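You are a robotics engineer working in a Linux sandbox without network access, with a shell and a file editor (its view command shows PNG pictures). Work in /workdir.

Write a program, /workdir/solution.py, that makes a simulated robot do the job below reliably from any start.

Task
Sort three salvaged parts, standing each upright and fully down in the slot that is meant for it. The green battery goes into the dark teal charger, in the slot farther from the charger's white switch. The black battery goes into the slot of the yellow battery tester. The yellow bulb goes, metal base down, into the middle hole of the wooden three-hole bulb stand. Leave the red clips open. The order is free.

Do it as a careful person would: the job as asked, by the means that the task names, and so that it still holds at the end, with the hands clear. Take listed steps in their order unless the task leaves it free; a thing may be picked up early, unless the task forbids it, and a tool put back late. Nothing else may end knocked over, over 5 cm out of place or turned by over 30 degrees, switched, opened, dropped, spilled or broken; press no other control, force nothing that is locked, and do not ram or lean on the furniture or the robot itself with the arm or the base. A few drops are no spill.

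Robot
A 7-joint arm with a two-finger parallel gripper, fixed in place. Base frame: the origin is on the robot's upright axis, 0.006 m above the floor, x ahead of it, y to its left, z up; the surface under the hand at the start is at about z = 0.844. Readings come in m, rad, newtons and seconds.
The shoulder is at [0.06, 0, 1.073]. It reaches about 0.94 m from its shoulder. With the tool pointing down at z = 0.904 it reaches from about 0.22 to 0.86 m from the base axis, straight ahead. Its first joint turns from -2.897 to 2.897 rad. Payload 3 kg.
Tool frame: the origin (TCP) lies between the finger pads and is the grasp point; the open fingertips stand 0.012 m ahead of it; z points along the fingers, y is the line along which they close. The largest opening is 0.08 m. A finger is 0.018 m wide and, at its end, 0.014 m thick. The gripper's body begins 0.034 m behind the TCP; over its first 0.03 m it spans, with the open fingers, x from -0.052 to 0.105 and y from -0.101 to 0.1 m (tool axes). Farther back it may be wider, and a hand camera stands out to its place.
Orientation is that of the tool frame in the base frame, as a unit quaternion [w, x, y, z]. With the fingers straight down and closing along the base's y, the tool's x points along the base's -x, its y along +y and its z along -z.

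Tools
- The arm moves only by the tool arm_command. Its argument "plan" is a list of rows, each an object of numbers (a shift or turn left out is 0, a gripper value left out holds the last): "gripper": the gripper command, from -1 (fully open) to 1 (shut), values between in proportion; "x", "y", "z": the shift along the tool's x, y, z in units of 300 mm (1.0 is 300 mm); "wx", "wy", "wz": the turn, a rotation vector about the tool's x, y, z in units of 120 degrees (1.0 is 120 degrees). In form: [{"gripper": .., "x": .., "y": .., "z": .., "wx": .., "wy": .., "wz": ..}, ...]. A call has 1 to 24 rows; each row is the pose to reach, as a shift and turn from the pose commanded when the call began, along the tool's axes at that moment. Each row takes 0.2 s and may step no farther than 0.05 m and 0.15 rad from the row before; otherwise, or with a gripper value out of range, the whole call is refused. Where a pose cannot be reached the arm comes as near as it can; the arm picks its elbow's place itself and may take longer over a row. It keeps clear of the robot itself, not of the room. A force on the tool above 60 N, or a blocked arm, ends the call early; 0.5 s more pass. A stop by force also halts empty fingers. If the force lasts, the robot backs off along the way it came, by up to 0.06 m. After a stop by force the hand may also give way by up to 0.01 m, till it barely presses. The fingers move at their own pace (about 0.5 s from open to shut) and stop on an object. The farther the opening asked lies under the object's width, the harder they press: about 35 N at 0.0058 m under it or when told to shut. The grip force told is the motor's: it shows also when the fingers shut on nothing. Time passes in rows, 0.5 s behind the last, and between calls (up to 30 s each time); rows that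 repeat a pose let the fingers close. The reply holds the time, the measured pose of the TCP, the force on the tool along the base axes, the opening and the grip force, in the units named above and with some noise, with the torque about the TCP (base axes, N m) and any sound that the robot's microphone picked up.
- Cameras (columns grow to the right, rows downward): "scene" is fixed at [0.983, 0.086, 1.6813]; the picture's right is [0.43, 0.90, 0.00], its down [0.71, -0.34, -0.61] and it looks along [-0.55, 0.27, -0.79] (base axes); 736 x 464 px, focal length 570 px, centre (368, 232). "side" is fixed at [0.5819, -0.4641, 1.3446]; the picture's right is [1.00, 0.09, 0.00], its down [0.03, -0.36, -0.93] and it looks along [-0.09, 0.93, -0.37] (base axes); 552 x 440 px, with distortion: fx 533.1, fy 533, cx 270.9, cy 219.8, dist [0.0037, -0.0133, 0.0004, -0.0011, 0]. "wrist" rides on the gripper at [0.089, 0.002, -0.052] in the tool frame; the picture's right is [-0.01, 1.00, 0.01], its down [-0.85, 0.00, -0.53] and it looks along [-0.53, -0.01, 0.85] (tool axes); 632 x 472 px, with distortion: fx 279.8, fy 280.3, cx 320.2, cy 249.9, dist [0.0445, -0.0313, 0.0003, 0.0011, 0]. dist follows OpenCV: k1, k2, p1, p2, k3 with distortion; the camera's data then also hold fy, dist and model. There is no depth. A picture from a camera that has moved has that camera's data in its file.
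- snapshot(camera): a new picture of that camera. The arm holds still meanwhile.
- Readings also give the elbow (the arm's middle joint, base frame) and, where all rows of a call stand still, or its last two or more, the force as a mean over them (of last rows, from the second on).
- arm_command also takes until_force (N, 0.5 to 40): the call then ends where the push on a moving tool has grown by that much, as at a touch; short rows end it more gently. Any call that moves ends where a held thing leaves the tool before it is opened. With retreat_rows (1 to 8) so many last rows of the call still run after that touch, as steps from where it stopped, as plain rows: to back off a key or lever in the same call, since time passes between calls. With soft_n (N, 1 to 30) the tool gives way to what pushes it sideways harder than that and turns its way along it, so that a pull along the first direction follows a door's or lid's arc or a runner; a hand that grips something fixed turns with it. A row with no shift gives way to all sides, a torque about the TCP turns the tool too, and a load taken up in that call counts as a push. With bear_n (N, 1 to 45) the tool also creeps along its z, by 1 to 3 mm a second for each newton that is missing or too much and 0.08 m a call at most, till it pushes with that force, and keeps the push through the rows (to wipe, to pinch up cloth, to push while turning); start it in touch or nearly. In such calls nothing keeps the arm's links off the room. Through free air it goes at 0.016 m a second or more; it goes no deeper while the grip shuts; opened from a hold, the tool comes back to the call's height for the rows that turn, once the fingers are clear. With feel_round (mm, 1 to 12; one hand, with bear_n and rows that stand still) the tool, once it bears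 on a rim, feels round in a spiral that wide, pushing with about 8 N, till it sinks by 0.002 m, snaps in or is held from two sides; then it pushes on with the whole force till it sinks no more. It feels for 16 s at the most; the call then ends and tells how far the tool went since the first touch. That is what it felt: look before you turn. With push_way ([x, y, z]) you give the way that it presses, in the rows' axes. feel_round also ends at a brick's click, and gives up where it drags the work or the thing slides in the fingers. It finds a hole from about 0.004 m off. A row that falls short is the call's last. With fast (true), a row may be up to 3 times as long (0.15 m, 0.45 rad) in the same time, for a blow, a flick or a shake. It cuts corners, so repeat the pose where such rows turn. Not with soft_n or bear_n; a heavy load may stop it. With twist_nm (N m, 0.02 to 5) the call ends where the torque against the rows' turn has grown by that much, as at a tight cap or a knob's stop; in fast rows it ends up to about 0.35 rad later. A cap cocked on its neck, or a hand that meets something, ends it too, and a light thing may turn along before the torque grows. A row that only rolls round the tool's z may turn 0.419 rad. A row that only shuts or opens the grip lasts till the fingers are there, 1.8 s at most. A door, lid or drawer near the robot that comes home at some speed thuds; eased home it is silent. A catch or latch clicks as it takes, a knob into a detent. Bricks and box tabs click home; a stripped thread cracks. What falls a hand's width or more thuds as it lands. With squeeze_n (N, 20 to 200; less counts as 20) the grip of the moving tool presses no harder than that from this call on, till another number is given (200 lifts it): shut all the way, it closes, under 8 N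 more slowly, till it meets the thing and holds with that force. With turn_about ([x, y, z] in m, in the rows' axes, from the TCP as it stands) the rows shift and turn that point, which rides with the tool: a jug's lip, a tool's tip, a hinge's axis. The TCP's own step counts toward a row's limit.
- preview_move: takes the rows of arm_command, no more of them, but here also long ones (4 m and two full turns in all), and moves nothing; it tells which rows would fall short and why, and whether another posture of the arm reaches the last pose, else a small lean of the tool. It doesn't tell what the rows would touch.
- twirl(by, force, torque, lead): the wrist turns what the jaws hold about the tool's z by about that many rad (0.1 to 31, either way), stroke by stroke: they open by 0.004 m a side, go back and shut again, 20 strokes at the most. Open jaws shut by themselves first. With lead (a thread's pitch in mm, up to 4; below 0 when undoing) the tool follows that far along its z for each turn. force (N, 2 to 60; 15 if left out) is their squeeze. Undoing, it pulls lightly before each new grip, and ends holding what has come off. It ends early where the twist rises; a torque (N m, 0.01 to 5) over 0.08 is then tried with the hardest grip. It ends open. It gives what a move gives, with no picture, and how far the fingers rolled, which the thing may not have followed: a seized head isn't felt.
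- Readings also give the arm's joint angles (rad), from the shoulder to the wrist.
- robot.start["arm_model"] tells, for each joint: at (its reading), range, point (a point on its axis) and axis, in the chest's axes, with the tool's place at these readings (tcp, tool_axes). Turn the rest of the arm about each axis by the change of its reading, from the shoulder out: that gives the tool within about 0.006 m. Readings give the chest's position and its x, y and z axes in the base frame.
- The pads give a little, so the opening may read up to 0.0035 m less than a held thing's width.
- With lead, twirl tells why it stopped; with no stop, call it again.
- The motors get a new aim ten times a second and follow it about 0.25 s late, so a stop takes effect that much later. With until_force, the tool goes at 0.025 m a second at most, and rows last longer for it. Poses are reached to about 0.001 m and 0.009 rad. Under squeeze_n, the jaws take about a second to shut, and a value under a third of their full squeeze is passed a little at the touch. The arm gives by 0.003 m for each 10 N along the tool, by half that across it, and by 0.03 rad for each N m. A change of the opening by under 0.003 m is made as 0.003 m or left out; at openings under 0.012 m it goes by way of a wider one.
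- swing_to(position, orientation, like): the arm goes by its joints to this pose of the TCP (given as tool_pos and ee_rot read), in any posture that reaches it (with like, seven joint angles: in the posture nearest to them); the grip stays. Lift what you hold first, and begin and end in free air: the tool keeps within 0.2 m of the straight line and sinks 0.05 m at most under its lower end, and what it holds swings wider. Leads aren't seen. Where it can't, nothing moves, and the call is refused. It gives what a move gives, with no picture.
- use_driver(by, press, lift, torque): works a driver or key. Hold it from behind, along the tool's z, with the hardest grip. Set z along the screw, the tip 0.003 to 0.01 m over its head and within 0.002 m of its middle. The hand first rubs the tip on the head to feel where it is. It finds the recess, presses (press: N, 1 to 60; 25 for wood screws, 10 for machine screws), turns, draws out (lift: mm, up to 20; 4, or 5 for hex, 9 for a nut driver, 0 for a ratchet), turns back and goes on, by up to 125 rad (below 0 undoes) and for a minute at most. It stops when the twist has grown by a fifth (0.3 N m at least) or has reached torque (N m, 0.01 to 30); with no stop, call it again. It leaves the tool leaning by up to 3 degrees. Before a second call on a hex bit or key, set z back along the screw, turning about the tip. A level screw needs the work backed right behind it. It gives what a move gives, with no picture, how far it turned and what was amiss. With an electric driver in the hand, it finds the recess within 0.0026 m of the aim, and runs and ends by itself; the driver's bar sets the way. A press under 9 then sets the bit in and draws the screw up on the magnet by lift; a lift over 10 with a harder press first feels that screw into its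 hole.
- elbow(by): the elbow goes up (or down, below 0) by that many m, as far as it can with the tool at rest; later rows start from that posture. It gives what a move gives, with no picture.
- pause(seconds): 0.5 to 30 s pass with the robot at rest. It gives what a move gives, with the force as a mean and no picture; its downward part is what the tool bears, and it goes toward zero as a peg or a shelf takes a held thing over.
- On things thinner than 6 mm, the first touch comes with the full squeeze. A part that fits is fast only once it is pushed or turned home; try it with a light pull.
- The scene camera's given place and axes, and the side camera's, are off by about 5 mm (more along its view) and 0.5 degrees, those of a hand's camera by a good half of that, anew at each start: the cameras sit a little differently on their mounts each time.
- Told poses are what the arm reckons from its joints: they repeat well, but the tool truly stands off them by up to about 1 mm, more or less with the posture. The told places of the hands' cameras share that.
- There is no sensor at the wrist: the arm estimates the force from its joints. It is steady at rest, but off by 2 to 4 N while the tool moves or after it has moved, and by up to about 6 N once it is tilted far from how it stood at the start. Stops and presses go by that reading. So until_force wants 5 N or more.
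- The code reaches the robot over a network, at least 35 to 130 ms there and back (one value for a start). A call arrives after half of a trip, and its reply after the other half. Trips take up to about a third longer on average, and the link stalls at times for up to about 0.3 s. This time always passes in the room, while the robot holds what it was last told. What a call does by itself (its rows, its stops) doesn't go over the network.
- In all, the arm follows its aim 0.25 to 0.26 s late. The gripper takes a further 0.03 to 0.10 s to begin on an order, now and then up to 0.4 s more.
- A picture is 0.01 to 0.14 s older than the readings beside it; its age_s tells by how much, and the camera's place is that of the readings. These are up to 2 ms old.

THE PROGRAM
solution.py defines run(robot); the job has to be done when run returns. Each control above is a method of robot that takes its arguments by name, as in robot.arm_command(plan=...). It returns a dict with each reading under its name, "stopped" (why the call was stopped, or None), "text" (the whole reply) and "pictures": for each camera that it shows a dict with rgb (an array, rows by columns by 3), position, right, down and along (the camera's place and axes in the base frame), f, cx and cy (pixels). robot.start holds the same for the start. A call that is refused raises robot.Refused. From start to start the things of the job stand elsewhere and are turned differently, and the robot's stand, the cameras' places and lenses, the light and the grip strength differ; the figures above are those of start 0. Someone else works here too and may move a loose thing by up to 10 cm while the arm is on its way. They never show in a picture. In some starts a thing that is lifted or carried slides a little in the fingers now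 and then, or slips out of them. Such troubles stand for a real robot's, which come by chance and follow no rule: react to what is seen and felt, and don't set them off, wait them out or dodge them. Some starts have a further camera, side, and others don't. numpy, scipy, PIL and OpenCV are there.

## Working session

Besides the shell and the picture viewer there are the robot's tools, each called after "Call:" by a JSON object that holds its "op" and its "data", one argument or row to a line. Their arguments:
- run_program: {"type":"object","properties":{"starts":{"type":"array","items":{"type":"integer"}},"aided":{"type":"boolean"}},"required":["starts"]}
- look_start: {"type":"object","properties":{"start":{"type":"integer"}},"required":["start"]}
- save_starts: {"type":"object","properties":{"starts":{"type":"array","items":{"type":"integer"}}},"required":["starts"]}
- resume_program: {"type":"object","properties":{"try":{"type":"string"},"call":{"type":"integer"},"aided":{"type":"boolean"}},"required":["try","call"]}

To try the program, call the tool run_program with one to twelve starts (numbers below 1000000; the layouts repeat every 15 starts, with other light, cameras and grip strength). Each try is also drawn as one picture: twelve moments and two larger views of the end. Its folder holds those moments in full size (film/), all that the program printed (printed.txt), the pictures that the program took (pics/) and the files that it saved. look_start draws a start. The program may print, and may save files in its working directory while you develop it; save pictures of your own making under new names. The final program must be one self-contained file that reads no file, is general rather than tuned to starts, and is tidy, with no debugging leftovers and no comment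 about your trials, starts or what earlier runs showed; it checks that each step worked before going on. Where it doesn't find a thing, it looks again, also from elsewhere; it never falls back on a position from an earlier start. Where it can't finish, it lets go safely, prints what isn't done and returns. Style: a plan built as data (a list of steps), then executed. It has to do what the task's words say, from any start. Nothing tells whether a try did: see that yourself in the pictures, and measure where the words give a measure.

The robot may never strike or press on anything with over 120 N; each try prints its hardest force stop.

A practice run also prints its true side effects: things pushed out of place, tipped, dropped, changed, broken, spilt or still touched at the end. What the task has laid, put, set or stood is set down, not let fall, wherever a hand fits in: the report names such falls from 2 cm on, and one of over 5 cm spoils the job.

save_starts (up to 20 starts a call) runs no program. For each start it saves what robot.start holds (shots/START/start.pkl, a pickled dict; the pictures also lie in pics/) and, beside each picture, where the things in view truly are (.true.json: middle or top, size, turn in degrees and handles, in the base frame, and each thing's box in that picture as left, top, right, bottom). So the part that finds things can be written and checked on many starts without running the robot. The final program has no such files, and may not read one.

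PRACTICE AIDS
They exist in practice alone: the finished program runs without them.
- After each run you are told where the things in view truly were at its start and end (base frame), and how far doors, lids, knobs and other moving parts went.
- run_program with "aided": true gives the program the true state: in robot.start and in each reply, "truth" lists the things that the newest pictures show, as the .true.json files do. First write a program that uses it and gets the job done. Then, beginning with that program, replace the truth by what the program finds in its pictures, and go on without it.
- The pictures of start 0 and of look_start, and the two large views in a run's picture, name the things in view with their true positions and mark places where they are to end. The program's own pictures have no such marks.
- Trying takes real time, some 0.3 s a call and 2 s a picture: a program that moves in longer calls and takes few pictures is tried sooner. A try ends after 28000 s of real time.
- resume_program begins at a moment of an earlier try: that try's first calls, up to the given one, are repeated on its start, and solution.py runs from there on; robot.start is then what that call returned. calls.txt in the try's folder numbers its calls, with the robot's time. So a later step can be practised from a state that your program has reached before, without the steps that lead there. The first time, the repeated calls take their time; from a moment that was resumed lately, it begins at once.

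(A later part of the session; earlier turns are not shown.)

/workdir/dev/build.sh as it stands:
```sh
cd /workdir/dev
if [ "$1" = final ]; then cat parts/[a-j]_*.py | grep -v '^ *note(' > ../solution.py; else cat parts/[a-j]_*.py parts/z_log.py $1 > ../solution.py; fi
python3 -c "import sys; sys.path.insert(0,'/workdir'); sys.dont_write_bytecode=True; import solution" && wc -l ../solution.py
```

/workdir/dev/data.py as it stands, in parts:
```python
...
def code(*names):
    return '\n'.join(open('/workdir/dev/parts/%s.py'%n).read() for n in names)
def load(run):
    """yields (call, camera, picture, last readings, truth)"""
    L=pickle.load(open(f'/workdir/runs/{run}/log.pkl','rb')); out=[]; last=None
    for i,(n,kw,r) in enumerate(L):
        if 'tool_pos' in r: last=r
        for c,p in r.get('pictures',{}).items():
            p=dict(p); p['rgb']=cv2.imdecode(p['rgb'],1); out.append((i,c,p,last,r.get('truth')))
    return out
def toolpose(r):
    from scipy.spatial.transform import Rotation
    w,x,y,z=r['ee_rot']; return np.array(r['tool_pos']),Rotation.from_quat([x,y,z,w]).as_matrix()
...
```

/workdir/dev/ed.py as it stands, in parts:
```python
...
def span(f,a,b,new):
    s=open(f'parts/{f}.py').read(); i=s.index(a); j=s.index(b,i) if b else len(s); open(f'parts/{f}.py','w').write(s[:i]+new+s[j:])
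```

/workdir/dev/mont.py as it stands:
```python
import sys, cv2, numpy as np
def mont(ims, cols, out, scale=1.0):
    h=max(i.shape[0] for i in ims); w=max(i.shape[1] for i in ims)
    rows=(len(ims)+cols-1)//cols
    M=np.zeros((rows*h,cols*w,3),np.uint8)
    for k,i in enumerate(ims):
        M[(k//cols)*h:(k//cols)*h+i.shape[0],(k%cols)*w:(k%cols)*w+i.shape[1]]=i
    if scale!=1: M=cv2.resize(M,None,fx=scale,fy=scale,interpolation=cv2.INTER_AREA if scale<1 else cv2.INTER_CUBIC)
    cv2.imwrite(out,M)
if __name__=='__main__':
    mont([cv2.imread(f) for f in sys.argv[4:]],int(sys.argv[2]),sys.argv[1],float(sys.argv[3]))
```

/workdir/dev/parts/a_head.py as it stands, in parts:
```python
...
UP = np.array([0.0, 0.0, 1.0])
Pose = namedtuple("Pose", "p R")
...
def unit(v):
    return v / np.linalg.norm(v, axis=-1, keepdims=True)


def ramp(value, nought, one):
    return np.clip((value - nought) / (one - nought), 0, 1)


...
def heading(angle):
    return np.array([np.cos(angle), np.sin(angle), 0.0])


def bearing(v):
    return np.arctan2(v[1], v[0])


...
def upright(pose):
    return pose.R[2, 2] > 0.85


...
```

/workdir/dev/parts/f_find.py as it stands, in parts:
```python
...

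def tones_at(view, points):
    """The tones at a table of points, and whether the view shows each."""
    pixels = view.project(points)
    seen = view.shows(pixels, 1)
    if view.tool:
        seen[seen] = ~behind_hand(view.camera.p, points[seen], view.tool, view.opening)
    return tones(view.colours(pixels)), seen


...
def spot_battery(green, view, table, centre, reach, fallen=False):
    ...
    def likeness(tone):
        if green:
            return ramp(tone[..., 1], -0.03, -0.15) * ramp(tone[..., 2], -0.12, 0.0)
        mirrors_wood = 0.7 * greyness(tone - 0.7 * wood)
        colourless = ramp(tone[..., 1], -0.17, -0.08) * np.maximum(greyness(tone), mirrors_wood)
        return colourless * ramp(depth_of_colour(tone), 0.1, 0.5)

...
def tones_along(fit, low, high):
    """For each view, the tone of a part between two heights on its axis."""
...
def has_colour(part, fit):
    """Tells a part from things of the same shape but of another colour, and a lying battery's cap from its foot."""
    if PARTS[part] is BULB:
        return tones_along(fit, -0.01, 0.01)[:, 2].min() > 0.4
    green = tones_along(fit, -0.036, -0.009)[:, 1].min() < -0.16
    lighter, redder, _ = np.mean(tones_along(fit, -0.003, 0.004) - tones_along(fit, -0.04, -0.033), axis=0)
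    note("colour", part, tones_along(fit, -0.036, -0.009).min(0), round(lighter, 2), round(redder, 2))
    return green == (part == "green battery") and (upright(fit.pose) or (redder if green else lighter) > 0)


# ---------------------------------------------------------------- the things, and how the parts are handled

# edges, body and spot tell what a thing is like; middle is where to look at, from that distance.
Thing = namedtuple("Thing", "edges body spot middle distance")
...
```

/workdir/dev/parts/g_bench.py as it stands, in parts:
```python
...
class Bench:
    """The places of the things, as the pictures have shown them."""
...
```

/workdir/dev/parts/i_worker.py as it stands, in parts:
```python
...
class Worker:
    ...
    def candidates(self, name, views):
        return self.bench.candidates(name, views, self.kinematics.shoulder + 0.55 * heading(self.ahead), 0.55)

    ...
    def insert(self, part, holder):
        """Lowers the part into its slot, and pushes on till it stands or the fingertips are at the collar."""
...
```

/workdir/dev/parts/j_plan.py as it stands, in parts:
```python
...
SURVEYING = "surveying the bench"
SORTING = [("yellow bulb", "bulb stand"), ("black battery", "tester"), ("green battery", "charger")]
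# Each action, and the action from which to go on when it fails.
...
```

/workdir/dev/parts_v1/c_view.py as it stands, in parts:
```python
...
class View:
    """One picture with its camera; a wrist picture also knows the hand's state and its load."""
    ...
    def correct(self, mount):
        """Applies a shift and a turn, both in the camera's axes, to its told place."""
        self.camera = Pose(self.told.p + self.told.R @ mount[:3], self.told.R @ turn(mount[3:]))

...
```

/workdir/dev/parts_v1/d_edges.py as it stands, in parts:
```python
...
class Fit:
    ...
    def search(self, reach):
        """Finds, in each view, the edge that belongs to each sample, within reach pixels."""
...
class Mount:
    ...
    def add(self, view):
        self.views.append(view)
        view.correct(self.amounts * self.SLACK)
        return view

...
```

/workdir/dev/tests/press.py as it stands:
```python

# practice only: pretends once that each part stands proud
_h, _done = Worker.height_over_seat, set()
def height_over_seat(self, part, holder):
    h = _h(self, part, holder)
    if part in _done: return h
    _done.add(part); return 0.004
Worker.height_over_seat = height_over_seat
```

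```bash
cd /workdir/dev; cat parts/c_view.py; cat > t_col.py <<'EOF'
from data import *
import glob,re,time,os
def note(*a,**k): pass
exec(code('a_head','b_arm','c_view','d_edges','e_shapes','f_find','g_bench'))
rows=[]
for d in sorted(glob.glob('/workdir/runs/02[0-9]_*')+glob.glob('/workdir/runs/030_*')):
    run=os.path.basename(d)
    if not os.path.exists(d+'/notes.txt') or not os.path.exists(d+'/log.pkl'): continue
    t=open(d+'/notes.txt').read()
    ms=re.findall(r'mount \[(.*?)\]',t)
    if not ms: continue
    mount=np.array(ms[-1].split(),float)/1e3
    L={c:(cam,pic,last) for c,cam,pic,last,_ in load(run)}
    F=pickle.load(open(d+'/fits.pkl','rb'))
    seen=set()
    for m in re.finditer(r'\[(\d+)\] measure (green|black) battery 2 \[(.*?)\] moved .*? support (\S+) (\[.*?\])?.*\n\[\d+\] colour',t):
        c=int(m[1]); p=np.array(m[3].split(),float); ax=np.array(m[5][1:-1].split(),float) if m[5] else UP
        key=(c,m[2],tuple((p*200).round()))
        if key in seen: continue
        seen.add(key)
        ks=sorted({k for cc,n,k,_,_ in F if cc==c and n==m[2]+' battery'})
        P=[]
        for k in ks:
            cam,pic,last=L[k]; v=View(pic,Pose(*toolpose(last)),last['gripper_width']); v.correct(mount)
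            side=unit(np.cross(ax,v.camera.p-p))
            front=p+0.006*np.cross(side,ax)+np.linspace(-0.040,0.004,45)[:,None]*ax
            patch=front+np.linspace(-0.004,0.004,5)[:,None,None]*side
            P.append(tones_at(v,patch)[0])
        rows.append((run,c,m[2],p,ax,float(m[4]),np.array(P)))
pickle.dump(rows,open('/tmp/col.pkl','wb')); print(len(rows))
EOF
python3 t_col.py
```

```text
# ---------------------------------------------------------------- cameras

class View:
    """One picture with its camera; a wrist picture also knows the hand's state and its load."""

    def __init__(self, picture, tool=None, opening=None, load=NO_SPHERES):
        self.rgb = np.ascontiguousarray(picture["rgb"], dtype=np.uint8)
        self.smooth = cv2.GaussianBlur(self.rgb.astype(np.float32), (0, 0), 0.6)
        self.grain = np.percentile(np.linalg.norm(np.gradient(self.smooth[::4], axis=1), axis=2), 30)
        self.size = np.array(self.rgb.shape[1::-1])
        self.focal = np.array([picture["f"], picture.get("fy", picture["f"])])
        self.centre = np.array([picture["cx"], picture["cy"]]) - 0.5
        self.dist = np.array(picture.get("dist", np.zeros(5)), float)
        axes = np.column_stack([picture["right"], picture["down"], picture["along"]])
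        self.told = self.camera = Pose(np.array(picture["position"], float), axes)
        self.tool, self.opening, self.load = tool, opening, load

    def correct(self, mount):
        """Applies a shift and a turn, both in the camera's axes, to its told place."""
        self.camera = Pose(self.told.p + self.told.R @ mount[:3], self.told.R @ turn(mount[3:]))

    def project(self, points):
        """Pixels of points in the base frame; far off the picture where they cannot be seen."""
        local = (points - self.camera.p) @ self.camera.R
        depth = np.maximum(local[..., 2], 1e-6)
        x, y = local[..., 0] / depth, local[..., 1] / depth
        k1, k2, p1, p2, k3 = self.dist
        r2 = np.minimum(x * x + y * y, 9.0)
        radial = 1 + r2 * (k1 + r2 * (k2 + r2 * k3))
        bent = np.stack([x * radial + 2 * p1 * x * y + p2 * (r2 + 2 * x * x),
                         y * radial + 2 * p2 * x * y + p1 * (r2 + 2 * y * y)], axis=-1)
        sane = (r2 < 4.0) & (1 + r2 * (3 * k1 + r2 * (5 * k2 + r2 * 7 * k3)) > 0.6)
        return np.where(sane[..., None], bent * self.focal + self.centre, -1e3)

    def colours(self, pixels):
        """The picture's colours at a table of pixels."""
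        return cv2.remap(self.smooth, pixels.astype(np.float32), None, cv2.INTER_CUBIC, borderMode=cv2.BORDER_REPLICATE)

    def shows(self, pixels, border=3):
        return np.all((pixels >= border) & (pixels <= self.size - 1 - border), axis=-1)


238
```

```bash
cd /workdir/dev; cat > t_col2.py <<'EOF'
from data import *
rows=pickle.load(open('/tmp/col.pkl','rb'))
out=[]
for run,c,col,p,ax,s,P in rows:
    def T(lo,hi): return np.median(P[:,:,lo+40:hi+41],axis=(1,2))
    sl=T(-36,-9); cap=T(-3,4)
    g=lambda t:0.35*t[:,2]-t[:,1]
    segs=np.array([g(T(a,a+9)) for a in(-36,-27,-18)])
    out.append((col,g(sl).max(),g(sl).mean(),g(cap).mean(),(g(sl)-g(cap)).mean(),sl[:,1].min(),sl[:,2].mean(),run,c,ax[2]>.8,s))
for col in('green','black'):
    print(col)
    o=sorted([x for x in out if x[0]==col],key=lambda x:(x[2]+x[4])*(1 if col=='green' else -1))
    last=None;n=0
    for x in o:
        if last==x[7] and n>3: continue
        last=x[7]; n+=1
        print(np.array(x[1:7]),x[7:])
        if n>22: break
EOF
python3 t_col2.py
```

```text
green
[-0.01 -0.02  0.18 -0.2   0.06  0.15] ('022_start108', 350, np.False_, 0.38)
[ 0.06  0.05  0.27 -0.22 -0.03  0.07] ('024_start111', 402, np.True_, 0.37)
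[ 0.06  0.05  0.26 -0.21 -0.03  0.06] ('024_start111', 421, np.True_, 0.38)
[ 0.02  0.02  0.01  0.   -0.01  0.04] ('022_start109', 530, np.True_, 0.1)
[ 0.2   0.12  0.16 -0.04 -0.14  0.16] ('022_start107', 1073, np.False_, 0.2)
[ 0.37  0.28  0.44 -0.16 -0.31  0.13] ('023_start100', 325, np.False_, 0.43)
[ 0.1   0.1   0.06  0.04 -0.06  0.12] ('020_start105', 145, np.True_, 0.43)
[ 0.3   0.23  0.32 -0.09 -0.26  0.12] ('030_start1001', 284, np.False_, 0.8)
[ 0.55  0.31  0.43 -0.11 -0.46  0.19] ('028_start200', 78, np.True_, 0.6)
[ 0.24  0.1  -0.04  0.14 -0.11  0.41] ('023_start101', 447, np.False_, 0.12)
[ 0.25  0.12 -0.03  0.14 -0.21  0.06] ('023_start100', 256, np.True_, 0.31)
[ 0.26  0.14  0.01  0.13 -0.2   0.09] ('020_start106', 102, np.True_, 0.32)
[ 0.4   0.33  0.34 -0.02 -0.34  0.14] ('023_start100', 286, np.False_, 0.62)
[ 0.33  0.17  0.    0.16 -0.27  0.12] ('022_start109', 551, np.True_, 0.17)
[ 0.48  0.43  0.52 -0.09 -0.38  0.26] ('023_start101', 369, np.False_, 0.4)
[ 0.34  0.17  0.01  0.17 -0.28  0.11] ('024_start109', 77, np.True_, 0.13)
[ 0.23  0.17 -0.12  0.29 -0.06  0.38] ('030_start1001', 403, np.True_, 0.77)
[ 0.34  0.34  0.2   0.14 -0.28  0.15] ('030_start223', 121, np.True_, 0.52)
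[ 0.24  0.18 -0.13  0.31 -0.07  0.37] ('030_start1001', 459, np.True_, 0.76)
[ 0.2   0.19 -0.14  0.33 -0.11  0.26] ('023_start100', 364, np.False_, 0.31)
[ 0.34  0.26 -0.01  0.26 -0.26  0.2 ] ('030_start214', 88, np.True_, 0.82)
[ 0.47  0.29  0.05  0.24 -0.38  0.18] ('020_start105', 86, np.True_, 0.47)
[ 0.25  0.21 -0.13  0.33 -0.08  0.4 ] ('030_start1001', 386, np.True_, 0.8)
black
[ 0.52  0.48 -0.03  0.51 -0.44  0.26] ('023_start101', 42, np.True_, 0.78)
[ 0.46  0.41 -0.11  0.51 -0.41  0.15] ('030_start1001', 110, np.True_, 0.88)
[ 0.35  0.33 -0.07  0.4  -0.26  0.25] ('022_start108', 201, np.True_, 0.87)
[ 0.34  0.26 -0.01  0.26 -0.26  0.2 ] ('030_start214', 88, np.True_, 0.84)
[ 0.08  0.07  0.06  0.01 -0.12 -0.09] ('030_start1002', 90, np.True_, 0.8)
[ 0.05  0.04  0.02  0.02 -0.06 -0.  ] ('028_start207', 81, np.True_, 0.84)
[ 0.01  0.   -0.04  0.04  0.    0.02] ('026_start116', 624, np.True_, 0.29)
[ 0.01  0.01 -0.03  0.04 -0.02 -0.02] ('024_start114', 80, np.True_, 0.38)
[-0.   -0.01 -0.06  0.05  0.04  0.39] ('022_start107', 202, np.False_, 0.27)
[ 0.04  0.04  0.04  0.   -0.06 -0.02] ('028_start205', 82, np.True_, 0.93)
[ 0.04  0.04  0.03  0.01 -0.03  0.04] ('029_start111', 111, np.False_, 0.7)
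[ 0.02  0.02 -0.01  0.02 -0.01  0.02] ('020_start104', 101, np.True_, 0.37)
[ 0.02  0.02 -0.01  0.03  0.    0.09] ('030_start214', 88, np.True_, 0.7)
[ 0.01  0.01 -0.02  0.03  0.    0.04] ('026_start111', 81, np.True_, 0.28)
[ 0.01  0.01 -0.01  0.02 -0.    0.03] ('030_start1005', 77, np.True_, 0.74)
[ 0.04  0.03  0.03  0.   -0.02  0.05] ('029_start111', 111, np.False_, 0.75)
[ 0.01  0.01 -0.02  0.03  0.02  0.09] ('022_start107', 174, np.True_, 0.51)
[ 0.02  0.02  0.    0.02 -0.02  0.  ] ('028_start206', 107, np.True_, 0.8)
[ 0.01  0.01 -0.01  0.02 -0.01  0.02] ('030_start1004', 80, np.True_, 0.72)
[ 0.03  0.02  0.01  0.01 -0.01  0.06] ('029_start111', 72, np.False_, 0.59)
[ 0.02  0.02  0.    0.01 -0.01  0.01] ('028_start206', 77, np.True_, 0.84)
[ 0.03  0.02  0.01  0.01 -0.02  0.02] ('029_start111', 42, np.True_, 0.78)
[ 0.03  0.02  0.01  0.01 -0.01  0.05] ('022_start107', 951, np.False_, 0.59)
```

```bash
cd /workdir/dev; cat > /tmp/e.py <<'EOF'
import sys; sys.path.insert(0,'.'); from ed import *
sub('f_find','''def tones_at(view, points):''','''def greenness(tone):
    """The warm tint that glossy things take from the wood does not count against it."""
    return 0.35 * np.minimum(tone[..., 2], 0.45) - tone[..., 1]


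def tones_at(view, points):''',
'''            return ramp(tone[..., 1], -0.03, -0.15) * ramp''','''            return ramp(greenness(tone), 0.07, 0.19) * ramp''')
span('f_find','''    green = tones_along(fit, -0.036''','''

# ---------------------------------------------------------------- the things''','''    sleeve, cap = tones_along(fit, -0.036, -0.009), tones_along(fit, -0.003, 0.004)
    green = np.max(greenness(sleeve) - greenness(cap) / 2) > 0.16
    lighter, redder, _ = np.mean(cap - tones_along(fit, -0.04, -0.033), axis=0)
    note("colour", part, greenness(sleeve) - greenness(cap) / 2, round(lighter, 2), round(redder, 2))
    return green == (part == "green battery") and (upright(fit.pose) or (redder if green else lighter) > 0)
''')
EOF
python3 - < /tmp/e.py; cat > t_col3.py <<'EOF'
from data import *
import glob,re,time,os
def note(*a,**k): pass
exec(code('a_head','b_arm','c_view','d_edges','e_shapes','f_find','g_bench'))
rows=pickle.load(open('/tmp/col.pkl','rb'))
V={'green':[],'black':[]}
for run,c,col,p,ax,s,P in rows:
    def T(lo,hi): return np.median(P[:,:,lo+40:hi+41],axis=(1,2))
    if s>.5: V[col].append(np.max(greenness(T(-36,-9))-greenness(T(-3,4))/2))
for k in V: print(k,np.sort(V[k]))
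def note(*a,**k): print('   new',a[3])
np.set_printoptions(precision=3)
for d in sorted(glob.glob('/workdir/runs/028_*')+glob.glob('/workdir/runs/030_*')):
    run=os.path.basename(d)
    if not os.path.exists(d+'/notes.txt'): continue
    t=open(d+'/notes.txt').read()
    mount=np.array(re.findall(r'mount \[(.*?)\]',t)[0].split(),float)/1e3
    m=re.search(r'\[(\d+)\] candidates green battery 5 (.*)',t); c0=int(m[1])
    vs=[]
    for c,cam,pic,last,_ in load(run):
        if 0<c<=c0:
            v=View(pic,Pose(*toolpose(last)),last['gripper_width']) if cam=='wrist' else View(pic)
            if cam=='wrist': v.correct(mount)
            vs.append(v)
    b=Bench(); ahead=bearing(vs[1].tool.p+vs[2].tool.p-[.12,0,0])
    print(run,m[2].replace('array',''))
    b.candidates('green battery',vs,np.array([.06,0,1.07])+.55*heading(ahead),.55)
EOF
python3 t_col3.py | sed 's/array//g'
```

```text
green [0.11 0.2  0.23 0.28 0.3  0.31 0.31 0.31 0.32 0.32 0.32 0.32 0.32 0.32 0.33 0.33 0.33 0.34 0.34 0.34 0.34 0.38 0.38 0.38 0.38 0.39 0.39 0.42 0.44 0.44 0.45 0.45 0.45 0.45 0.46 0.48 0.48 0.48 0.49
 0.49 0.5  0.5  0.5  0.5  0.51 0.51 0.51 0.51 0.52 0.52 0.53 0.53 0.53 0.53 0.53 0.53 0.53 0.53 0.54 0.54 0.54 0.54 0.54 0.55 0.55 0.55 0.55 0.55 0.56 0.56 0.57 0.58 0.58 0.58 0.59 0.59 0.59 0.59
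 0.59 0.6  0.6  0.6  0.6  0.6  0.6  0.6  0.6  0.6  0.61 0.61 0.61 0.61 0.62 0.62 0.62 0.63 0.63 0.63 0.63 0.64 0.65 0.65 0.65 0.65 0.65 0.66 0.66 0.66 0.66 0.66 0.66 0.66 0.68 0.68 0.69 0.7  0.7
 0.71 0.74 0.77 0.77]
black [-0.1  -0.02 -0.02 -0.01 -0.01 -0.01 -0.01 -0.01 -0.01 -0.   -0.    0.    0.    0.    0.    0.    0.    0.    0.    0.01  0.01  0.01  0.01  0.01  0.01  0.01  0.01  0.01  0.01  0.01  0.01  0.01  0.01
  0.01  0.01  0.01  0.01  0.01  0.01  0.01  0.02  0.02  0.02  0.02  0.02  0.02  0.02  0.02  0.02  0.02  0.02  0.02  0.02  0.02  0.02  0.02  0.03  0.03  0.05  0.05  0.34  0.38  0.51  0.54]
028_start200 [(2.82, ([ 0.494, -0.311,  0.895]))]
   new [(2.72, ([ 0.493, -0.31 ,  0.896]))]
028_start201 [(4.1, ([0.625, 0.239, 0.892]))]
   new [(4.1, ([0.625, 0.239, 0.892]))]
028_start202 [(3.12, ([ 0.66 , -0.17 ,  0.896]))]
   new [(3.08, ([ 0.66 , -0.17 ,  0.896]))]
028_start203 [(3.56, ([0.546, 0.129, 0.89 ]))]
   new [(3.55, ([0.546, 0.129, 0.89 ]))]
028_start204 [(3.95, ([0.447, 0.441, 0.896]))]
   new [(3.94, ([0.447, 0.441, 0.896]))]
028_start205 [(4.21, ([ 0.586, -0.037,  0.894]))]
   new [(4.21, ([ 0.586, -0.037,  0.894]))]
028_start206 [(3.56, ([0.539, 0.123, 0.896]))]
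   new [(3.48, ([0.538, 0.127, 0.895]))]
028_start207 [(3.92, ([0.6  , 0.183, 0.899]))]
   new [(3.92, ([0.6  , 0.183, 0.899]))]
030_start1001 [(3.24, ([0.537, 0.126, 0.896]))]
   new [(3.08, ([0.537, 0.126, 0.896]))]
030_start1002 [(3.31, ([0.602, 0.184, 0.896]))]
   new [(3.3, ([0.602, 0.184, 0.896]))]
030_start1003 [(4.27, ([0.587, 0.221, 0.895]))]
   new [(4.27, ([0.587, 0.221, 0.895]))]
030_start1004 [(3.55, ([0.65 , 0.059, 0.894]))]
   new [(3.46, ([0.65 , 0.059, 0.894]))]
030_start1005 [(3.65, ([0.439, 0.401, 0.891]))]
   new [(3.63, ([0.439, 0.401, 0.891]))]
030_start209 [(4.17, ([0.65 , 0.06 , 0.893]))]
   new [(4.18, ([0.65 , 0.06 , 0.893]))]
030_start210 [(3.98, ([0.437, 0.398, 0.893]))]
   new [(3.96, ([0.437, 0.398, 0.893]))]
030_start211 [(4.2, ([0.579, 0.305, 0.897]))]
   new [(4.2, ([0.579, 0.305, 0.897]))]
030_start212 [(3.94, ([0.299, 0.566, 0.896]))]
   new [(3.91, ([0.299, 0.566, 0.896]))]
030_start213 [(4.06, ([0.599, 0.135, 0.896]))]
   new [(4.06, ([0.599, 0.135, 0.896]))]
030_start214 [(3.1, ([0.57 , 0.285, 0.893]))]
   new [(3.13, ([0.57 , 0.284, 0.893]))]
030_start223 [(4.13, ([0.587, 0.219, 0.894]))]
   new [(4.14, ([0.587, 0.219, 0.894]))]
```

```bash
cd /workdir/dev; sh build.sh tests/press.py
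```

```text
1816 ../solution.py
```

Call:
{"op": "run_program", "data": {
  "starts": [119,120],
  "aided": true
}}

```text
start 119: the program ran to its end; ended at 330 s after 222 calls; force stops 0; side effects: none; picture: runs/031_start119/film.png
truly, at the start (base frame, m): rechargeable battery middle [0.651, 0.059, 0.877], turned -59.0 degrees; left charger slot top [0.855, 0.136, 0.882], turned -94.0 degrees; alkaline battery middle [0.596, 0.155, 0.877], turned -160.0 degrees; battery tester slot top [0.439, -0.122, 0.876], turned -91.0 degrees; light bulb middle [0.83, -0.248, 0.941], turned -94.0 degrees; middle bulb stand hole top [0.586, -0.117, 0.859], turned -91.0 degrees; battery tester clip middle [0.46, -0.123, 0.944], turned to 100.0 degrees (shut 0.0, open 100.0); light bulb middle [0.586, -0.051, 0.913], turned -91.0 degrees; battery tester button middle [0.363, -0.121, 0.879], slid to -0.0 (shut 0.0, open 0.003); light bulb middle [0.585, -0.183, 0.913], turned -91.0 degrees; battery tester middle [0.403, -0.122, 0.887], turned -91.0 degrees; bulb stand middle [0.586, -0.117, 0.865], turned -91.0 degrees; game disc middle [0.564, -0.331, 0.87], turned -94.0 degrees; battery tray middle [0.594, 0.137, 0.858], turned -88.0 degrees; disc rest middle [0.564, -0.331, 0.859], turned -94.0 degrees
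truly, at the end (base frame, m): rechargeable battery middle [0.856, 0.137, 0.907], turned -1.0 degrees; left charger slot top [0.855, 0.136, 0.882], turned -94.0 degrees; alkaline battery middle [0.44, -0.123, 0.901], turned -173.0 degrees; battery tester slot top [0.439, -0.122, 0.876], turned -91.0 degrees; light bulb middle [0.586, -0.118, 0.913], turned 107.0 degrees; middle bulb stand hole top [0.586, -0.117, 0.859], turned -91.0 degrees; light bulb middle [0.587, -0.051, 0.913], turned -91.0 degrees; battery tester clip middle [0.461, -0.122, 0.944], turned to 100.0 degrees (shut 0.0, open 100.0); battery tray middle [0.594, 0.137, 0.858], turned -88.0 degrees; battery tester button middle [0.363, -0.121, 0.879], slid to -0.0 (shut 0.0, open 0.003); battery tester middle [0.403, -0.122, 0.887], turned -91.0 degrees; light bulb middle [0.585, -0.183, 0.913], turned -91.0 degrees; bulb stand middle [0.586, -0.117, 0.865], turned -91.0 degrees; used battery box middle [0.723, 0.2, 0.884], turned -94.0 degrees
truly, parts that move: battery tester clip turns from 0 (shut) to 100 (open) degrees: 100 at the start, 100 to 100 on the way, 100 at the end; battery tester button slides from 0 (shut) to 3 (open) mm: -0 at the start, -0 to -0 on the way, -0 at the end; right charger clip turns from 0 (shut) to 100 (open) degrees: 100 at the start, 100 to 100 on the way, 100 at the end; top left bench drawer slides from 0 (shut) to 560 (open) mm: 0 at the start, 0 to 0 on the way, 0 at the end; battery charger switch turns from -12 (shut) to 12 (open) degrees: -12 at the start, -12 to -12 on the way, -12 at the end; left charger clip turns from 0 (shut) to 100 (open) degrees: 100 at the start, 100 to 100 on the way, 100 at the end; bulb tester switch turns from -12 (shut) to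 12 (open) degrees: -12 at the start, -12 to -12 on the way, -12 at the end; blue cabinet drawer in the fifth row and fifth col slides from 0 (shut) to 95 (open) mm: 0 at the start, 0 to 0 on the way, 0 at the end

start 120: the program ran to its end; ended at 344 s after 224 calls; force stops 0; side effects: none; picture: runs/031_start120/film.png
truly, at the start (base frame, m): rechargeable battery middle [0.437, 0.399, 0.873], turned -157.0 degrees; left charger slot top [0.54, 0.675, 0.878], turned -40.0 degrees; alkaline battery middle [0.448, 0.493, 0.873], turned -30.0 degrees; battery tester slot top [0.507, 0.186, 0.872], turned -46.0 degrees; light bulb middle [0.833, 0.427, 0.937], turned -40.0 degrees; middle bulb stand hole top [0.6, 0.318, 0.856], turned -53.0 degrees; battery tester clip middle [0.523, 0.201, 0.94], turned to 100.0 degrees (shut 0.0, open 100.0); battery tester button middle [0.453, 0.134, 0.875], slid to -0.0 (shut 0.0, open 0.003); light bulb middle [0.56, 0.37, 0.909], turned -53.0 degrees; battery tester middle [0.481, 0.161, 0.883], turned -46.0 degrees; light bulb middle [0.64, 0.265, 0.909], turned -53.0 degrees; battery tray middle [0.407, 0.465, 0.854], turned -24.0 degrees; bulb stand middle [0.6, 0.318, 0.861], turned -53.0 degrees
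truly, at the end (base frame, m): rechargeable battery middle [0.539, 0.676, 0.903], turned -141.0 degrees; left charger slot top [0.539, 0.675, 0.878], turned -40.0 degrees; alkaline battery middle [0.509, 0.187, 0.897], turned -57.0 degrees; battery tester slot top [0.508, 0.186, 0.872], turned -46.0 degrees; light bulb middle [0.6, 0.318, 0.909], turned 137.0 degrees; middle bulb stand hole top [0.6, 0.318, 0.856], turned -53.0 degrees; battery tester clip middle [0.523, 0.201, 0.94], turned to 100.0 degrees (shut 0.0, open 100.0); light bulb middle [0.56, 0.37, 0.909], turned -53.0 degrees; battery tester button middle [0.453, 0.134, 0.875], slid to -0.0 (shut 0.0, open 0.003); battery tester middle [0.482, 0.161, 0.883], turned -46.0 degrees; battery tray middle [0.407, 0.465, 0.854], turned -24.0 degrees; light bulb middle [0.64, 0.265, 0.909], turned -53.0 degrees; bulb stand middle [0.6, 0.318, 0.861], turned -53.0 degrees; used battery box middle [0.41, 0.608, 0.88], turned -40.0 degrees
truly, parts that move: battery tester clip turns from 0 (shut) to 100 (open) degrees: 100 at the start, 100 to 100 on the way, 100 at the end; battery tester button slides from 0 (shut) to 3 (open) mm: -0 at the start, -0 to -0 on the way, -0 at the end; top left bench drawer slides from 0 (shut) to 560 (open) mm: 0 at the start, 0 to 0 on the way, 0 at the end; battery charger switch turns from -12 (shut) to 12 (open) degrees: -12 at the start, -12 to -12 on the way, -12 at the end; right charger clip turns from 0 (shut) to 100 (open) degrees: 100 at the start, 100 to 100 on the way, 100 at the end; left charger clip turns from 0 (shut) to 100 (open) degrees: 100 at the start, 100 to 100 on the way, 100 at the end; blue cabinet drawer in the fifth row and first col slides from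 0 (shut) to 95 (open) mm: 0 at the start, 0 to 0 on the way, 0 at the end; bulb tester switch turns from -12 (shut) to 12 (open) degrees: -12 at the start, -12 to -12 on the way, -12 at the end
```

```bash
cd /workdir; grep -h "press home\|height\|TROUBLE\|HEARD\|REFUSED\|colour" runs/031_start*/notes.txt | cut -c1-200; cd dev; sh build.sh
```

```text
[71] height 4.0
[71] press home [1.0, 0.99, 0.99, 0.93, 0.95, 0.9]
[106] colour black battery [-0.006 -0.002] 0.95 0.03
[106] colour black battery [-0.006 -0.002] 0.95 0.03
[131] height 4.0
[131] press home [0.49, 0.35, 0.17, 0.0, 0.0, 0.0]
[167] colour green battery [0.244 0.459] 0.71 0.31
[167] colour green battery [0.243 0.459] 0.71 0.3
[194] height 4.0
[194] press home [0.0, 0.0, 0.0, 0.0, 0.31, 0.36]
[66] height 4.0
[66] press home [1.0, 1.0, 1.0, 0.98, 0.93, 0.91]
[104] colour black battery [0.017 0.035] 1.07 0.07
[104] colour black battery [0.017 0.035] 1.07 0.07
[104] colour green battery [0.448 0.329] 0.71 0.31
[104] colour green battery [0.448 0.328] 0.71 0.31
[130] height 4.0
[130] press home [0.48, 0.41, 0.28, 0.0, 0.0, 0.1]
[169] colour green battery [0.536 0.29 ] 0.77 0.29
[169] colour green battery [0.536 0.29 ] 0.77 0.29
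[196] height 4.0
[196] press home [0.0, 0.0, 0.0, 0.24, 0.37, 0.37]
1808 ../solution.py
```

Call:
{"op": "run_program", "data": {
  "starts": [1001,1006,1007,1008,1009,1010]
}}

```text
start 1001: the program ran to its end; ended at 250 s after 146 calls; force stops 0; side effects: none; picture: runs/032_start1001/film.png
truly, at the start (base frame, m): rechargeable battery middle [0.543, 0.127, 0.871], turned -59.0 degrees; left charger slot top [0.831, 0.197, 0.876], turned -89.0 degrees; alkaline battery middle [0.584, 0.114, 0.871], turned 111.0 degrees; battery tester slot top [0.438, -0.104, 0.87], turned -94.0 degrees; light bulb middle [0.84, -0.188, 0.935], turned -89.0 degrees; middle bulb stand hole top [0.609, -0.085, 0.853], turned -70.0 degrees; battery tester clip middle [0.459, -0.105, 0.938], turned to 100.0 degrees (shut 0.0, open 100.0); battery tester button middle [0.362, -0.099, 0.873], slid to -0.0 (shut 0.0, open 0.003); battery tester middle [0.402, -0.101, 0.881], turned -94.0 degrees; game disc middle [0.583, -0.294, 0.863], turned -89.0 degrees; disc rest middle [0.583, -0.294, 0.852], turned -89.0 degrees; light bulb middle [0.632, -0.147, 0.907], turned -70.0 degrees; light bulb middle [0.586, -0.023, 0.907], turned -70.0 degrees; game disc middle [0.586, -0.449, 0.863], turned -39.0 degrees; disc rest middle [0.586, -0.449, 0.852], turned -89.0 degrees; bulb stand middle [0.609, -0.085, 0.859], turned -70.0 degrees
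truly, at the end (base frame, m): rechargeable battery middle [0.832, 0.196, 0.901], turned -35.0 degrees; left charger slot top [0.831, 0.197, 0.876], turned -89.0 degrees; alkaline battery middle [0.438, -0.104, 0.895], turned 128.0 degrees; battery tester slot top [0.438, -0.104, 0.87], turned -94.0 degrees; light bulb middle [0.608, -0.086, 0.907], turned -51.0 degrees; middle bulb stand hole top [0.609, -0.085, 0.853], turned -70.0 degrees; light bulb middle [0.586, -0.023, 0.907], turned -70.0 degrees; battery tester clip middle [0.459, -0.105, 0.938], turned to 100.0 degrees (shut 0.0, open 100.0); battery tray middle [0.583, 0.153, 0.852], turned -69.0 degrees; battery tester button middle [0.362, -0.099, 0.873], slid to -0.0 (shut 0.0, open 0.003); battery tester middle [0.402, -0.101, 0.881], turned -94.0 degrees; light bulb middle [0.632, -0.147, 0.907], turned -70.0 degrees; bulb stand middle [0.609, -0.085, 0.859], turned -70.0 degrees; used battery box middle [0.695, 0.249, 0.878], turned -89.0 degrees; right charger clip middle [0.854, 0.157, 0.944], turned to 100.0 degrees (shut 0.0, open 100.0); spare drawer knob middle [0.905, 0.049, 1.172], turned -24.0 degrees
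truly, parts that move: battery tester clip turns from 0 (shut) to 100 (open) degrees: 100 at the start, 100 to 100 on the way, 100 at the end; battery tester button slides from 0 (shut) to 3 (open) mm: -0 at the start, -0 to -0 on the way, -0 at the end; right charger clip turns from 0 (shut) to 100 (open) degrees: 100 at the start, 100 to 100 on the way, 100 at the end; top left bench drawer slides from 0 (shut) to 560 (open) mm: 0 at the start, 0 to 0 on the way, 0 at the end; battery charger switch turns from -12 (shut) to 12 (open) degrees: -12 at the start, -12 to -12 on the way, -12 at the end; left charger clip turns from 0 (shut) to 100 (open) degrees: 100 at the start, 100 to 100 on the way, 100 at the end; blue cabinet drawer in the fifth row and first col slides from 0 (shut) to 95 (open) mm: 0 at the start, 0 to 0 on the way, 0 at the end; blue cabinet drawer in the fifth row and third col slides from 0 (shut) to 95 (open) mm: 0 at the start, 0 to 0 on the way, 0 at the end

start 1006: the program ran to its end; ended at 245 s after 140 calls; force stops 0; side effects: none; picture: runs/032_start1006/film.png
truly, at the start (base frame, m): rechargeable battery middle [0.575, 0.301, 0.887], turned -164.0 degrees; left charger slot top [0.822, 0.41, 0.891], turned -85.0 degrees; alkaline battery middle [0.589, 0.37, 0.887], turned -31.0 degrees; battery tester slot top [0.448, 0.086, 0.885], turned -98.0 degrees; light bulb middle [0.857, 0.027, 0.95], turned -85.0 degrees; middle bulb stand hole top [0.612, 0.107, 0.869], turned -94.0 degrees; battery tester clip middle [0.47, 0.083, 0.953], turned to 100.0 degrees (shut 0.0, open 100.0); light bulb middle [0.616, 0.172, 0.922], turned -94.0 degrees; light bulb middle [0.608, 0.041, 0.922], turned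 -94.0 degrees; battery tester button middle [0.373, 0.096, 0.888], slid to -0.0 (shut 0.0, open 0.003); battery tester middle [0.413, 0.09, 0.896], turned -98.0 degrees; bulb stand middle [0.612, 0.107, 0.874], turned -94.0 degrees; battery tray middle [0.565, 0.371, 0.867], turned -78.0 degrees; used battery box middle [0.683, 0.453, 0.893], turned -85.0 degrees; game disc middle [0.607, -0.096, 0.879], turned -85.0 degrees; battery charger switch middle [0.822, 0.315, 0.898], turned to -12.0 degrees (shut -12.0, open 12.0)
truly, at the end (base frame, m): rechargeable battery middle [0.823, 0.411, 0.917], turned -155.0 degrees; left charger slot top [0.822, 0.41, 0.891], turned -85.0 degrees; alkaline battery middle [0.449, 0.086, 0.911], turned -63.0 degrees; battery tester slot top [0.448, 0.086, 0.885], turned -98.0 degrees; light bulb middle [0.612, 0.106, 0.922], turned 94.0 degrees; middle bulb stand hole top [0.612, 0.107, 0.869], turned -94.0 degrees; battery tester clip middle [0.47, 0.083, 0.954], turned to 100.0 degrees (shut 0.0, open 100.0); battery tester button middle [0.373, 0.096, 0.888], slid to -0.0 (shut 0.0, open 0.003); light bulb middle [0.616, 0.172, 0.922], turned -94.0 degrees; battery tester middle [0.413, 0.09, 0.896], turned -98.0 degrees; light bulb middle [0.608, 0.041, 0.922], turned -94.0 degrees; battery tray middle [0.565, 0.371, 0.867], turned -78.0 degrees; bulb stand middle [0.612, 0.107, 0.874], turned -94.0 degrees; used battery box middle [0.683, 0.453, 0.893], turned -85.0 degrees
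truly, parts that move: battery tester clip turns from 0 (shut) to 100 (open) degrees: 100 at the start, 100 to 100 on the way, 100 at the end; battery tester button slides from 0 (shut) to 3 (open) mm: -0 at the start, -0 to -0 on the way, -0 at the end; battery charger switch turns from -12 (shut) to 12 (open) degrees: -12 at the start, -12 to -12 on the way, -12 at the end; top left bench drawer slides from 0 (shut) to 560 (open) mm: 0 at the start, 0 to 0 on the way, 0 at the end; right charger clip turns from 0 (shut) to 100 (open) degrees: 100 at the start, 100 to 100 on the way, 100 at the end; left charger clip turns from 0 (shut) to 100 (open) degrees: 100 at the start, 100 to 100 on the way, 100 at the end; blue cabinet drawer in the fifth row and first col slides from 0 (shut) to 95 (open) mm: 0 at the start, 0 to 0 on the way, 0 at the end; bulb tester switch turns from -12 (shut) to 12 (open) degrees: -12 at the start, -12 to -12 on the way, -12 at the end

start 1007: the program ran to its end; ended at 243 s after 145 calls; force stops 0; side effects: none; picture: runs/032_start1007/film.png
truly, at the start (base frame, m): rechargeable battery middle [0.298, 0.562, 0.883], turned -74.0 degrees; left charger slot top [0.432, 0.803, 0.888], turned -42.0 degrees; alkaline battery middle [0.359, 0.588, 0.883], turned -137.0 degrees; battery tester slot top [0.369, 0.321, 0.882], turned -31.0 degrees; light bulb middle [0.717, 0.544, 0.947], turned -42.0 degrees; middle bulb stand hole top [0.479, 0.433, 0.865], turned -48.0 degrees; battery tester clip middle [0.38, 0.34, 0.95], turned to 100.0 degrees (shut 0.0, open 100.0); battery tray middle [0.269, 0.596, 0.864], turned -36.0 degrees; battery tester button middle [0.33, 0.256, 0.885], slid to -0.0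 (shut 0.0, open 0.003)
truly, at the end (base frame, m): rechargeable battery middle [0.433, 0.804, 0.914], turned -60.0 degrees; left charger slot top [0.432, 0.803, 0.888], turned -42.0 degrees; alkaline battery middle [0.37, 0.322, 0.907], turned -92.0 degrees; battery tester slot top [0.369, 0.321, 0.882], turned -31.0 degrees; light bulb middle [0.478, 0.433, 0.919], turned 145.0 degrees; middle bulb stand hole top [0.479, 0.433, 0.865], turned -48.0 degrees; battery tester clip middle [0.38, 0.34, 0.95], turned to 100.0 degrees (shut 0.0, open 100.0); battery tester button middle [0.33, 0.256, 0.885], slid to -0.0 (shut 0.0, open 0.003); light bulb middle [0.434, 0.482, 0.919], turned -48.0 degrees; battery tester middle [0.351, 0.291, 0.893], turned -31.0 degrees; light bulb middle [0.523, 0.384, 0.919], turned -48.0 degrees; bulb stand middle [0.479, 0.433, 0.871], turned -48.0 degrees; battery tray middle [0.268, 0.596, 0.864], turned -36.0 degrees
truly, parts that move: battery tester clip turns from 0 (shut) to 100 (open) degrees: 100 at the start, 100 to 100 on the way, 100 at the end; battery tester button slides from 0 (shut) to 3 (open) mm: -0 at the start, -0 to -0 on the way, -0 at the end; battery charger switch turns from -12 (shut) to 12 (open) degrees: -12 at the start, -12 to -12 on the way, -12 at the end; right charger clip turns from 0 (shut) to 100 (open) degrees: 100 at the start, 100 to 100 on the way, 100 at the end; left charger clip turns from 0 (shut) to 100 (open) degrees: 100 at the start, 100 to 100 on the way, 100 at the end; blue cabinet drawer in the fifth row and first col slides from 0 (shut) to 95 (open) mm: 0 at the start, 0 to 0 on the way, 0 at the end; bulb tester switch turns from -12 (shut) to 12 (open) degrees: -12 at the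 start, -12 to -12 on the way, -12 at the end; blue cabinet drawer in the fifth row and fifth col slides from 0 (shut) to 95 (open) mm: 0 at the start, 0 to 0 on the way, 0 at the end

start 1008: the program ran to its end; ended at 267 s after 164 calls; force stops 0; side effects: none; picture: runs/032_start1008/film.png
truly, at the start (base frame, m): rechargeable battery middle [0.601, 0.135, 0.877], turned -48.0 degrees; left charger slot top [0.832, 0.107, 0.882], turned -90.0 degrees; alkaline battery middle [0.601, -0.005, 0.877], turned 86.0 degrees; battery tester slot top [0.437, -0.167, 0.876], turned -77.0 degrees; light bulb middle [0.831, -0.278, 0.941], turned -90.0 degrees; middle bulb stand hole top [0.599, -0.167, 0.859], turned -106.0 degrees; light bulb middle [0.617, -0.104, 0.913], turned -106.0 degrees; battery tester clip middle [0.458, -0.163, 0.944], turned to 100.0 degrees (shut 0.0, open 100.0); light bulb middle [0.581, -0.231, 0.913], turned -106.0 degrees; battery tray middle [0.571, 0.076, 0.858], turned -92.0 degrees; bulb stand middle [0.599, -0.167, 0.865], turned -106.0 degrees; battery tester middle [0.402, -0.175, 0.887], turned -77.0 degrees; battery tester button middle [0.363, -0.184, 0.879], slid to -0.0 (shut 0.0, open 0.003); used battery box middle [0.697, 0.162, 0.885], turned -90.0 degrees; battery charger switch middle [0.823, 0.012, 0.888], turned to -12.0 degrees (shut -12.0, open 12.0); right charger clip middle [0.853, 0.067, 0.95], turned to 100.0 degrees (shut 0.0, open 100.0)
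truly, at the end (base frame, m): rechargeable battery middle [0.832, 0.108, 0.907], turned -36.0 degrees; left charger slot top [0.832, 0.107, 0.882], turned -90.0 degrees; alkaline battery middle [0.437, -0.167, 0.901], turned 128.0 degrees; battery tester slot top [0.437, -0.167, 0.876], turned -77.0 degrees; light bulb middle [0.598, -0.168, 0.913], turned 85.0 degrees; middle bulb stand hole top [0.597, -0.167, 0.859], turned -106.0 degrees; battery tester clip middle [0.458, -0.163, 0.944], turned to 100.0 degrees (shut 0.0, open 100.0); light bulb middle [0.615, -0.104, 0.913], turned -106.0 degrees; battery tray middle [0.571, 0.076, 0.858], turned -92.0 degrees; light bulb middle [0.579, -0.231, 0.913], turned -106.0 degrees; battery tester middle [0.402, -0.175, 0.887], turned -77.0 degrees; battery tester button middle [0.363, -0.184, 0.879], slid to -0.0 (shut 0.0, open 0.003); used battery box middle [0.697, 0.162, 0.885], turned -90.0 degrees; bulb stand middle [0.597, -0.167, 0.865], turned -106.0 degrees; right charger clip middle [0.853, 0.067, 0.95], turned to 100.0 degrees (shut 0.0, open 100.0); left charger clip middle [0.853, 0.107, 0.95], turned to 100.0 degrees (shut 0.0, open 100.0)
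truly, parts that move: battery tester clip turns from 0 (shut) to 100 (open) degrees: 100 at the start, 100 to 100 on the way, 100 at the end; battery tester button slides from 0 (shut) to 3 (open) mm: -0 at the start, -0 to -0 on the way, -0 at the end; battery charger switch turns from -12 (shut) to 12 (open) degrees: -12 at the start, -12 to -12 on the way, -12 at the end; right charger clip turns from 0 (shut) to 100 (open) degrees: 100 at the start, 100 to 100 on the way, 100 at the end; left charger clip turns from 0 (shut) to 100 (open) degrees: 100 at the start, 100 to 100 on the way, 100 at the end; top left bench drawer slides from 0 (shut) to 560 (open) mm: 0 at the start, 0 to 0 on the way, 0 at the end; blue cabinet drawer in the fifth row and first col slides from 0 (shut) to 95 (open) mm: 0 at the start, 0 to 0 on the way, 0 at the end; blue cabinet drawer in the fifth row and second co slides from 0 (shut) to 95 (open) mm: 0 at the start, 0 to 0 on the way, 0 at the end
Trying again: standing the yellow bulb in the bulb stand, as it met the rim of the slot.

start 1009: the program ran to its end; ended at 237 s after 140 calls; force stops 0; side effects: none; picture: runs/032_start1009/film.png
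truly, at the start (base frame, m): rechargeable battery middle [0.57, 0.282, 0.879], turned 52.0 degrees; left charger slot top [0.85, 0.259, 0.884], turned -87.0 degrees; alkaline battery middle [0.548, 0.162, 0.879], turned 83.0 degrees; battery tester slot top [0.454, -0.044, 0.878], turned -86.0 degrees; light bulb middle [0.867, -0.126, 0.943], turned -87.0 degrees; middle bulb stand hole top [0.628, -0.018, 0.861], turned -95.0 degrees; battery tray middle [0.592, 0.222, 0.86], turned -91.0 degrees
truly, at the end (base frame, m): rechargeable battery middle [0.851, 0.259, 0.909], turned 39.0 degrees; left charger slot top [0.85, 0.259, 0.884], turned -87.0 degrees; alkaline battery middle [0.455, -0.044, 0.903], turned 76.0 degrees; battery tester slot top [0.454, -0.044, 0.878], turned -86.0 degrees; light bulb middle [0.627, -0.018, 0.915], turned 93.0 degrees; middle bulb stand hole top [0.628, -0.018, 0.861], turned -95.0 degrees; battery tester clip middle [0.476, -0.043, 0.946], turned to 100.0 degrees (shut 0.0, open 100.0); light bulb middle [0.634, 0.047, 0.915], turned -95.0 degrees; battery tester button middle [0.378, -0.05, 0.881], slid to -0.0 (shut 0.0, open 0.003); battery tester middle [0.418, -0.047, 0.889], turned -86.0 degrees; battery tray middle [0.592, 0.222, 0.86], turned -91.0 degrees; light bulb middle [0.622, -0.084, 0.915], turned -95.0 degrees; bulb stand middle [0.628, -0.018, 0.867], turned -95.0 degrees; used battery box middle [0.713, 0.308, 0.884], turned -87.0 degrees
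truly, parts that move: battery tester clip turns from 0 (shut) to 100 (open) degrees: 100 at the start, 100 to 100 on the way, 100 at the end; battery tester button slides from 0 (shut) to 3 (open) mm: -0 at the start, -0 to -0 on the way, -0 at the end; top left bench drawer slides from 0 (shut) to 560 (open) mm: 0 at the start, 0 to 0 on the way, 0 at the end; battery charger switch turns from -12 (shut) to 12 (open) degrees: -12 at the start, -12 to -12 on the way, -12 at the end; right charger clip turns from 0 (shut) to 100 (open) degrees: 100 at the start, 100 to 100 on the way, 100 at the end; left charger clip turns from 0 (shut) to 100 (open) degrees: 100 at the start, 100 to 100 on the way, 100 at the end; blue cabinet drawer in the fifth row and first col slides from 0 (shut) to 95 (open) mm: 0 at the start, 0 to 0 on the way, 0 at the end; bulb tester switch turns from -12 (shut) to 12 (open) degrees: -12 at the start, -12 to -12 on the way, -12 at the end

start 1010: the program ran to its end; ended at 262 s after 156 calls; force stops 0; side effects: none; picture: runs/032_start1010/film.png
truly, at the start (base frame, m): rechargeable battery middle [0.489, -0.308, 0.886], turned -58.0 degrees; left charger slot top [0.689, -0.529, 0.89], turned -137.0 degrees; alkaline battery middle [0.524, -0.252, 0.886], turned -169.0 degrees; battery tester slot top [0.226, -0.413, 0.884], turned -124.0 degrees; light bulb middle [0.405, -0.79, 0.949], turned -137.0 degrees; middle bulb stand hole top [0.337, -0.539, 0.868], turned -140.0 degrees; battery tester clip middle [0.243, -0.425, 0.953], turned to 100.0 degrees (shut 0.0, open 100.0); battery tester button middle [0.163, -0.37, 0.887], slid to -0.0 (shut 0.0, open 0.003); battery tester middle [0.196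, -0.393, 0.895], turned -124.0 degrees; light bulb middle [0.286, -0.581, 0.921], turned -140.0 degrees; game disc middle [0.156, -0.666, 0.878], turned -137.0 degrees; disc rest middle [0.156, -0.666, 0.867], turned -137.0 degrees; light bulb middle [0.388, -0.496, 0.921], turned -140.0 degrees; game disc middle [0.042, -0.77, 0.878], turned -87.0 degrees
truly, at the end (base frame, m): rechargeable battery middle [0.69, -0.53, 0.916], turned -56.0 degrees; left charger slot top [0.689, -0.529, 0.89], turned -137.0 degrees; alkaline battery middle [0.227, -0.413, 0.91], turned -157.0 degrees; battery tester slot top [0.226, -0.413, 0.884], turned -124.0 degrees; light bulb middle [0.337, -0.538, 0.921], turned 48.0 degrees; middle bulb stand hole top [0.337, -0.539, 0.868], turned -140.0 degrees; battery tester clip middle [0.243, -0.425, 0.953], turned to 100.0 degrees (shut 0.0, open 100.0); light bulb middle [0.388, -0.497, 0.921], turned -140.0 degrees; battery tray middle [0.504, -0.353, 0.866], turned -131.0 degrees; battery tester button middle [0.163, -0.37, 0.888], slid to -0.0 (shut 0.0, open 0.003); battery tester middle [0.196, -0.393, 0.895], turned -124.0 degrees; light bulb middle [0.286, -0.581, 0.921], turned -140.0 degrees; bulb stand middle [0.337, -0.539, 0.873], turned -140.0 degrees; used battery box middle [0.638, -0.393, 0.892], turned -137.0 degrees
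truly, parts that move: battery tester clip turns from 0 (shut) to 100 (open) degrees: 100 at the start, 100 to 100 on the way, 100 at the end; battery tester button slides from 0 (shut) to 3 (open) mm: -0 at the start, -0 to -0 on the way, -0 at the end; top left bench drawer slides from 0 (shut) to 560 (open) mm: 0 at the start, 0 to 0 on the way, 0 at the end; battery charger switch turns from -12 (shut) to 12 (open) degrees: -12 at the start, -12 to -12 on the way, -12 at the end; right charger clip turns from 0 (shut) to 100 (open) degrees: 100 at the start, 100 to 100 on the way, 100 at the end; left charger clip turns from 0 (shut) to 100 (open) degrees: 100 at the start, 100 to 100 on the way, 100 at the end; blue cabinet drawer in the fifth row and first col slides from 0 (shut) to 95 (open) mm: 0 at the start, 0 to 0 on the way, 0 at the end; bulb tester switch turns from -12 (shut) to 12 (open) degrees: -12 at the start, -12 to -12 on the way, -12 at the end
```

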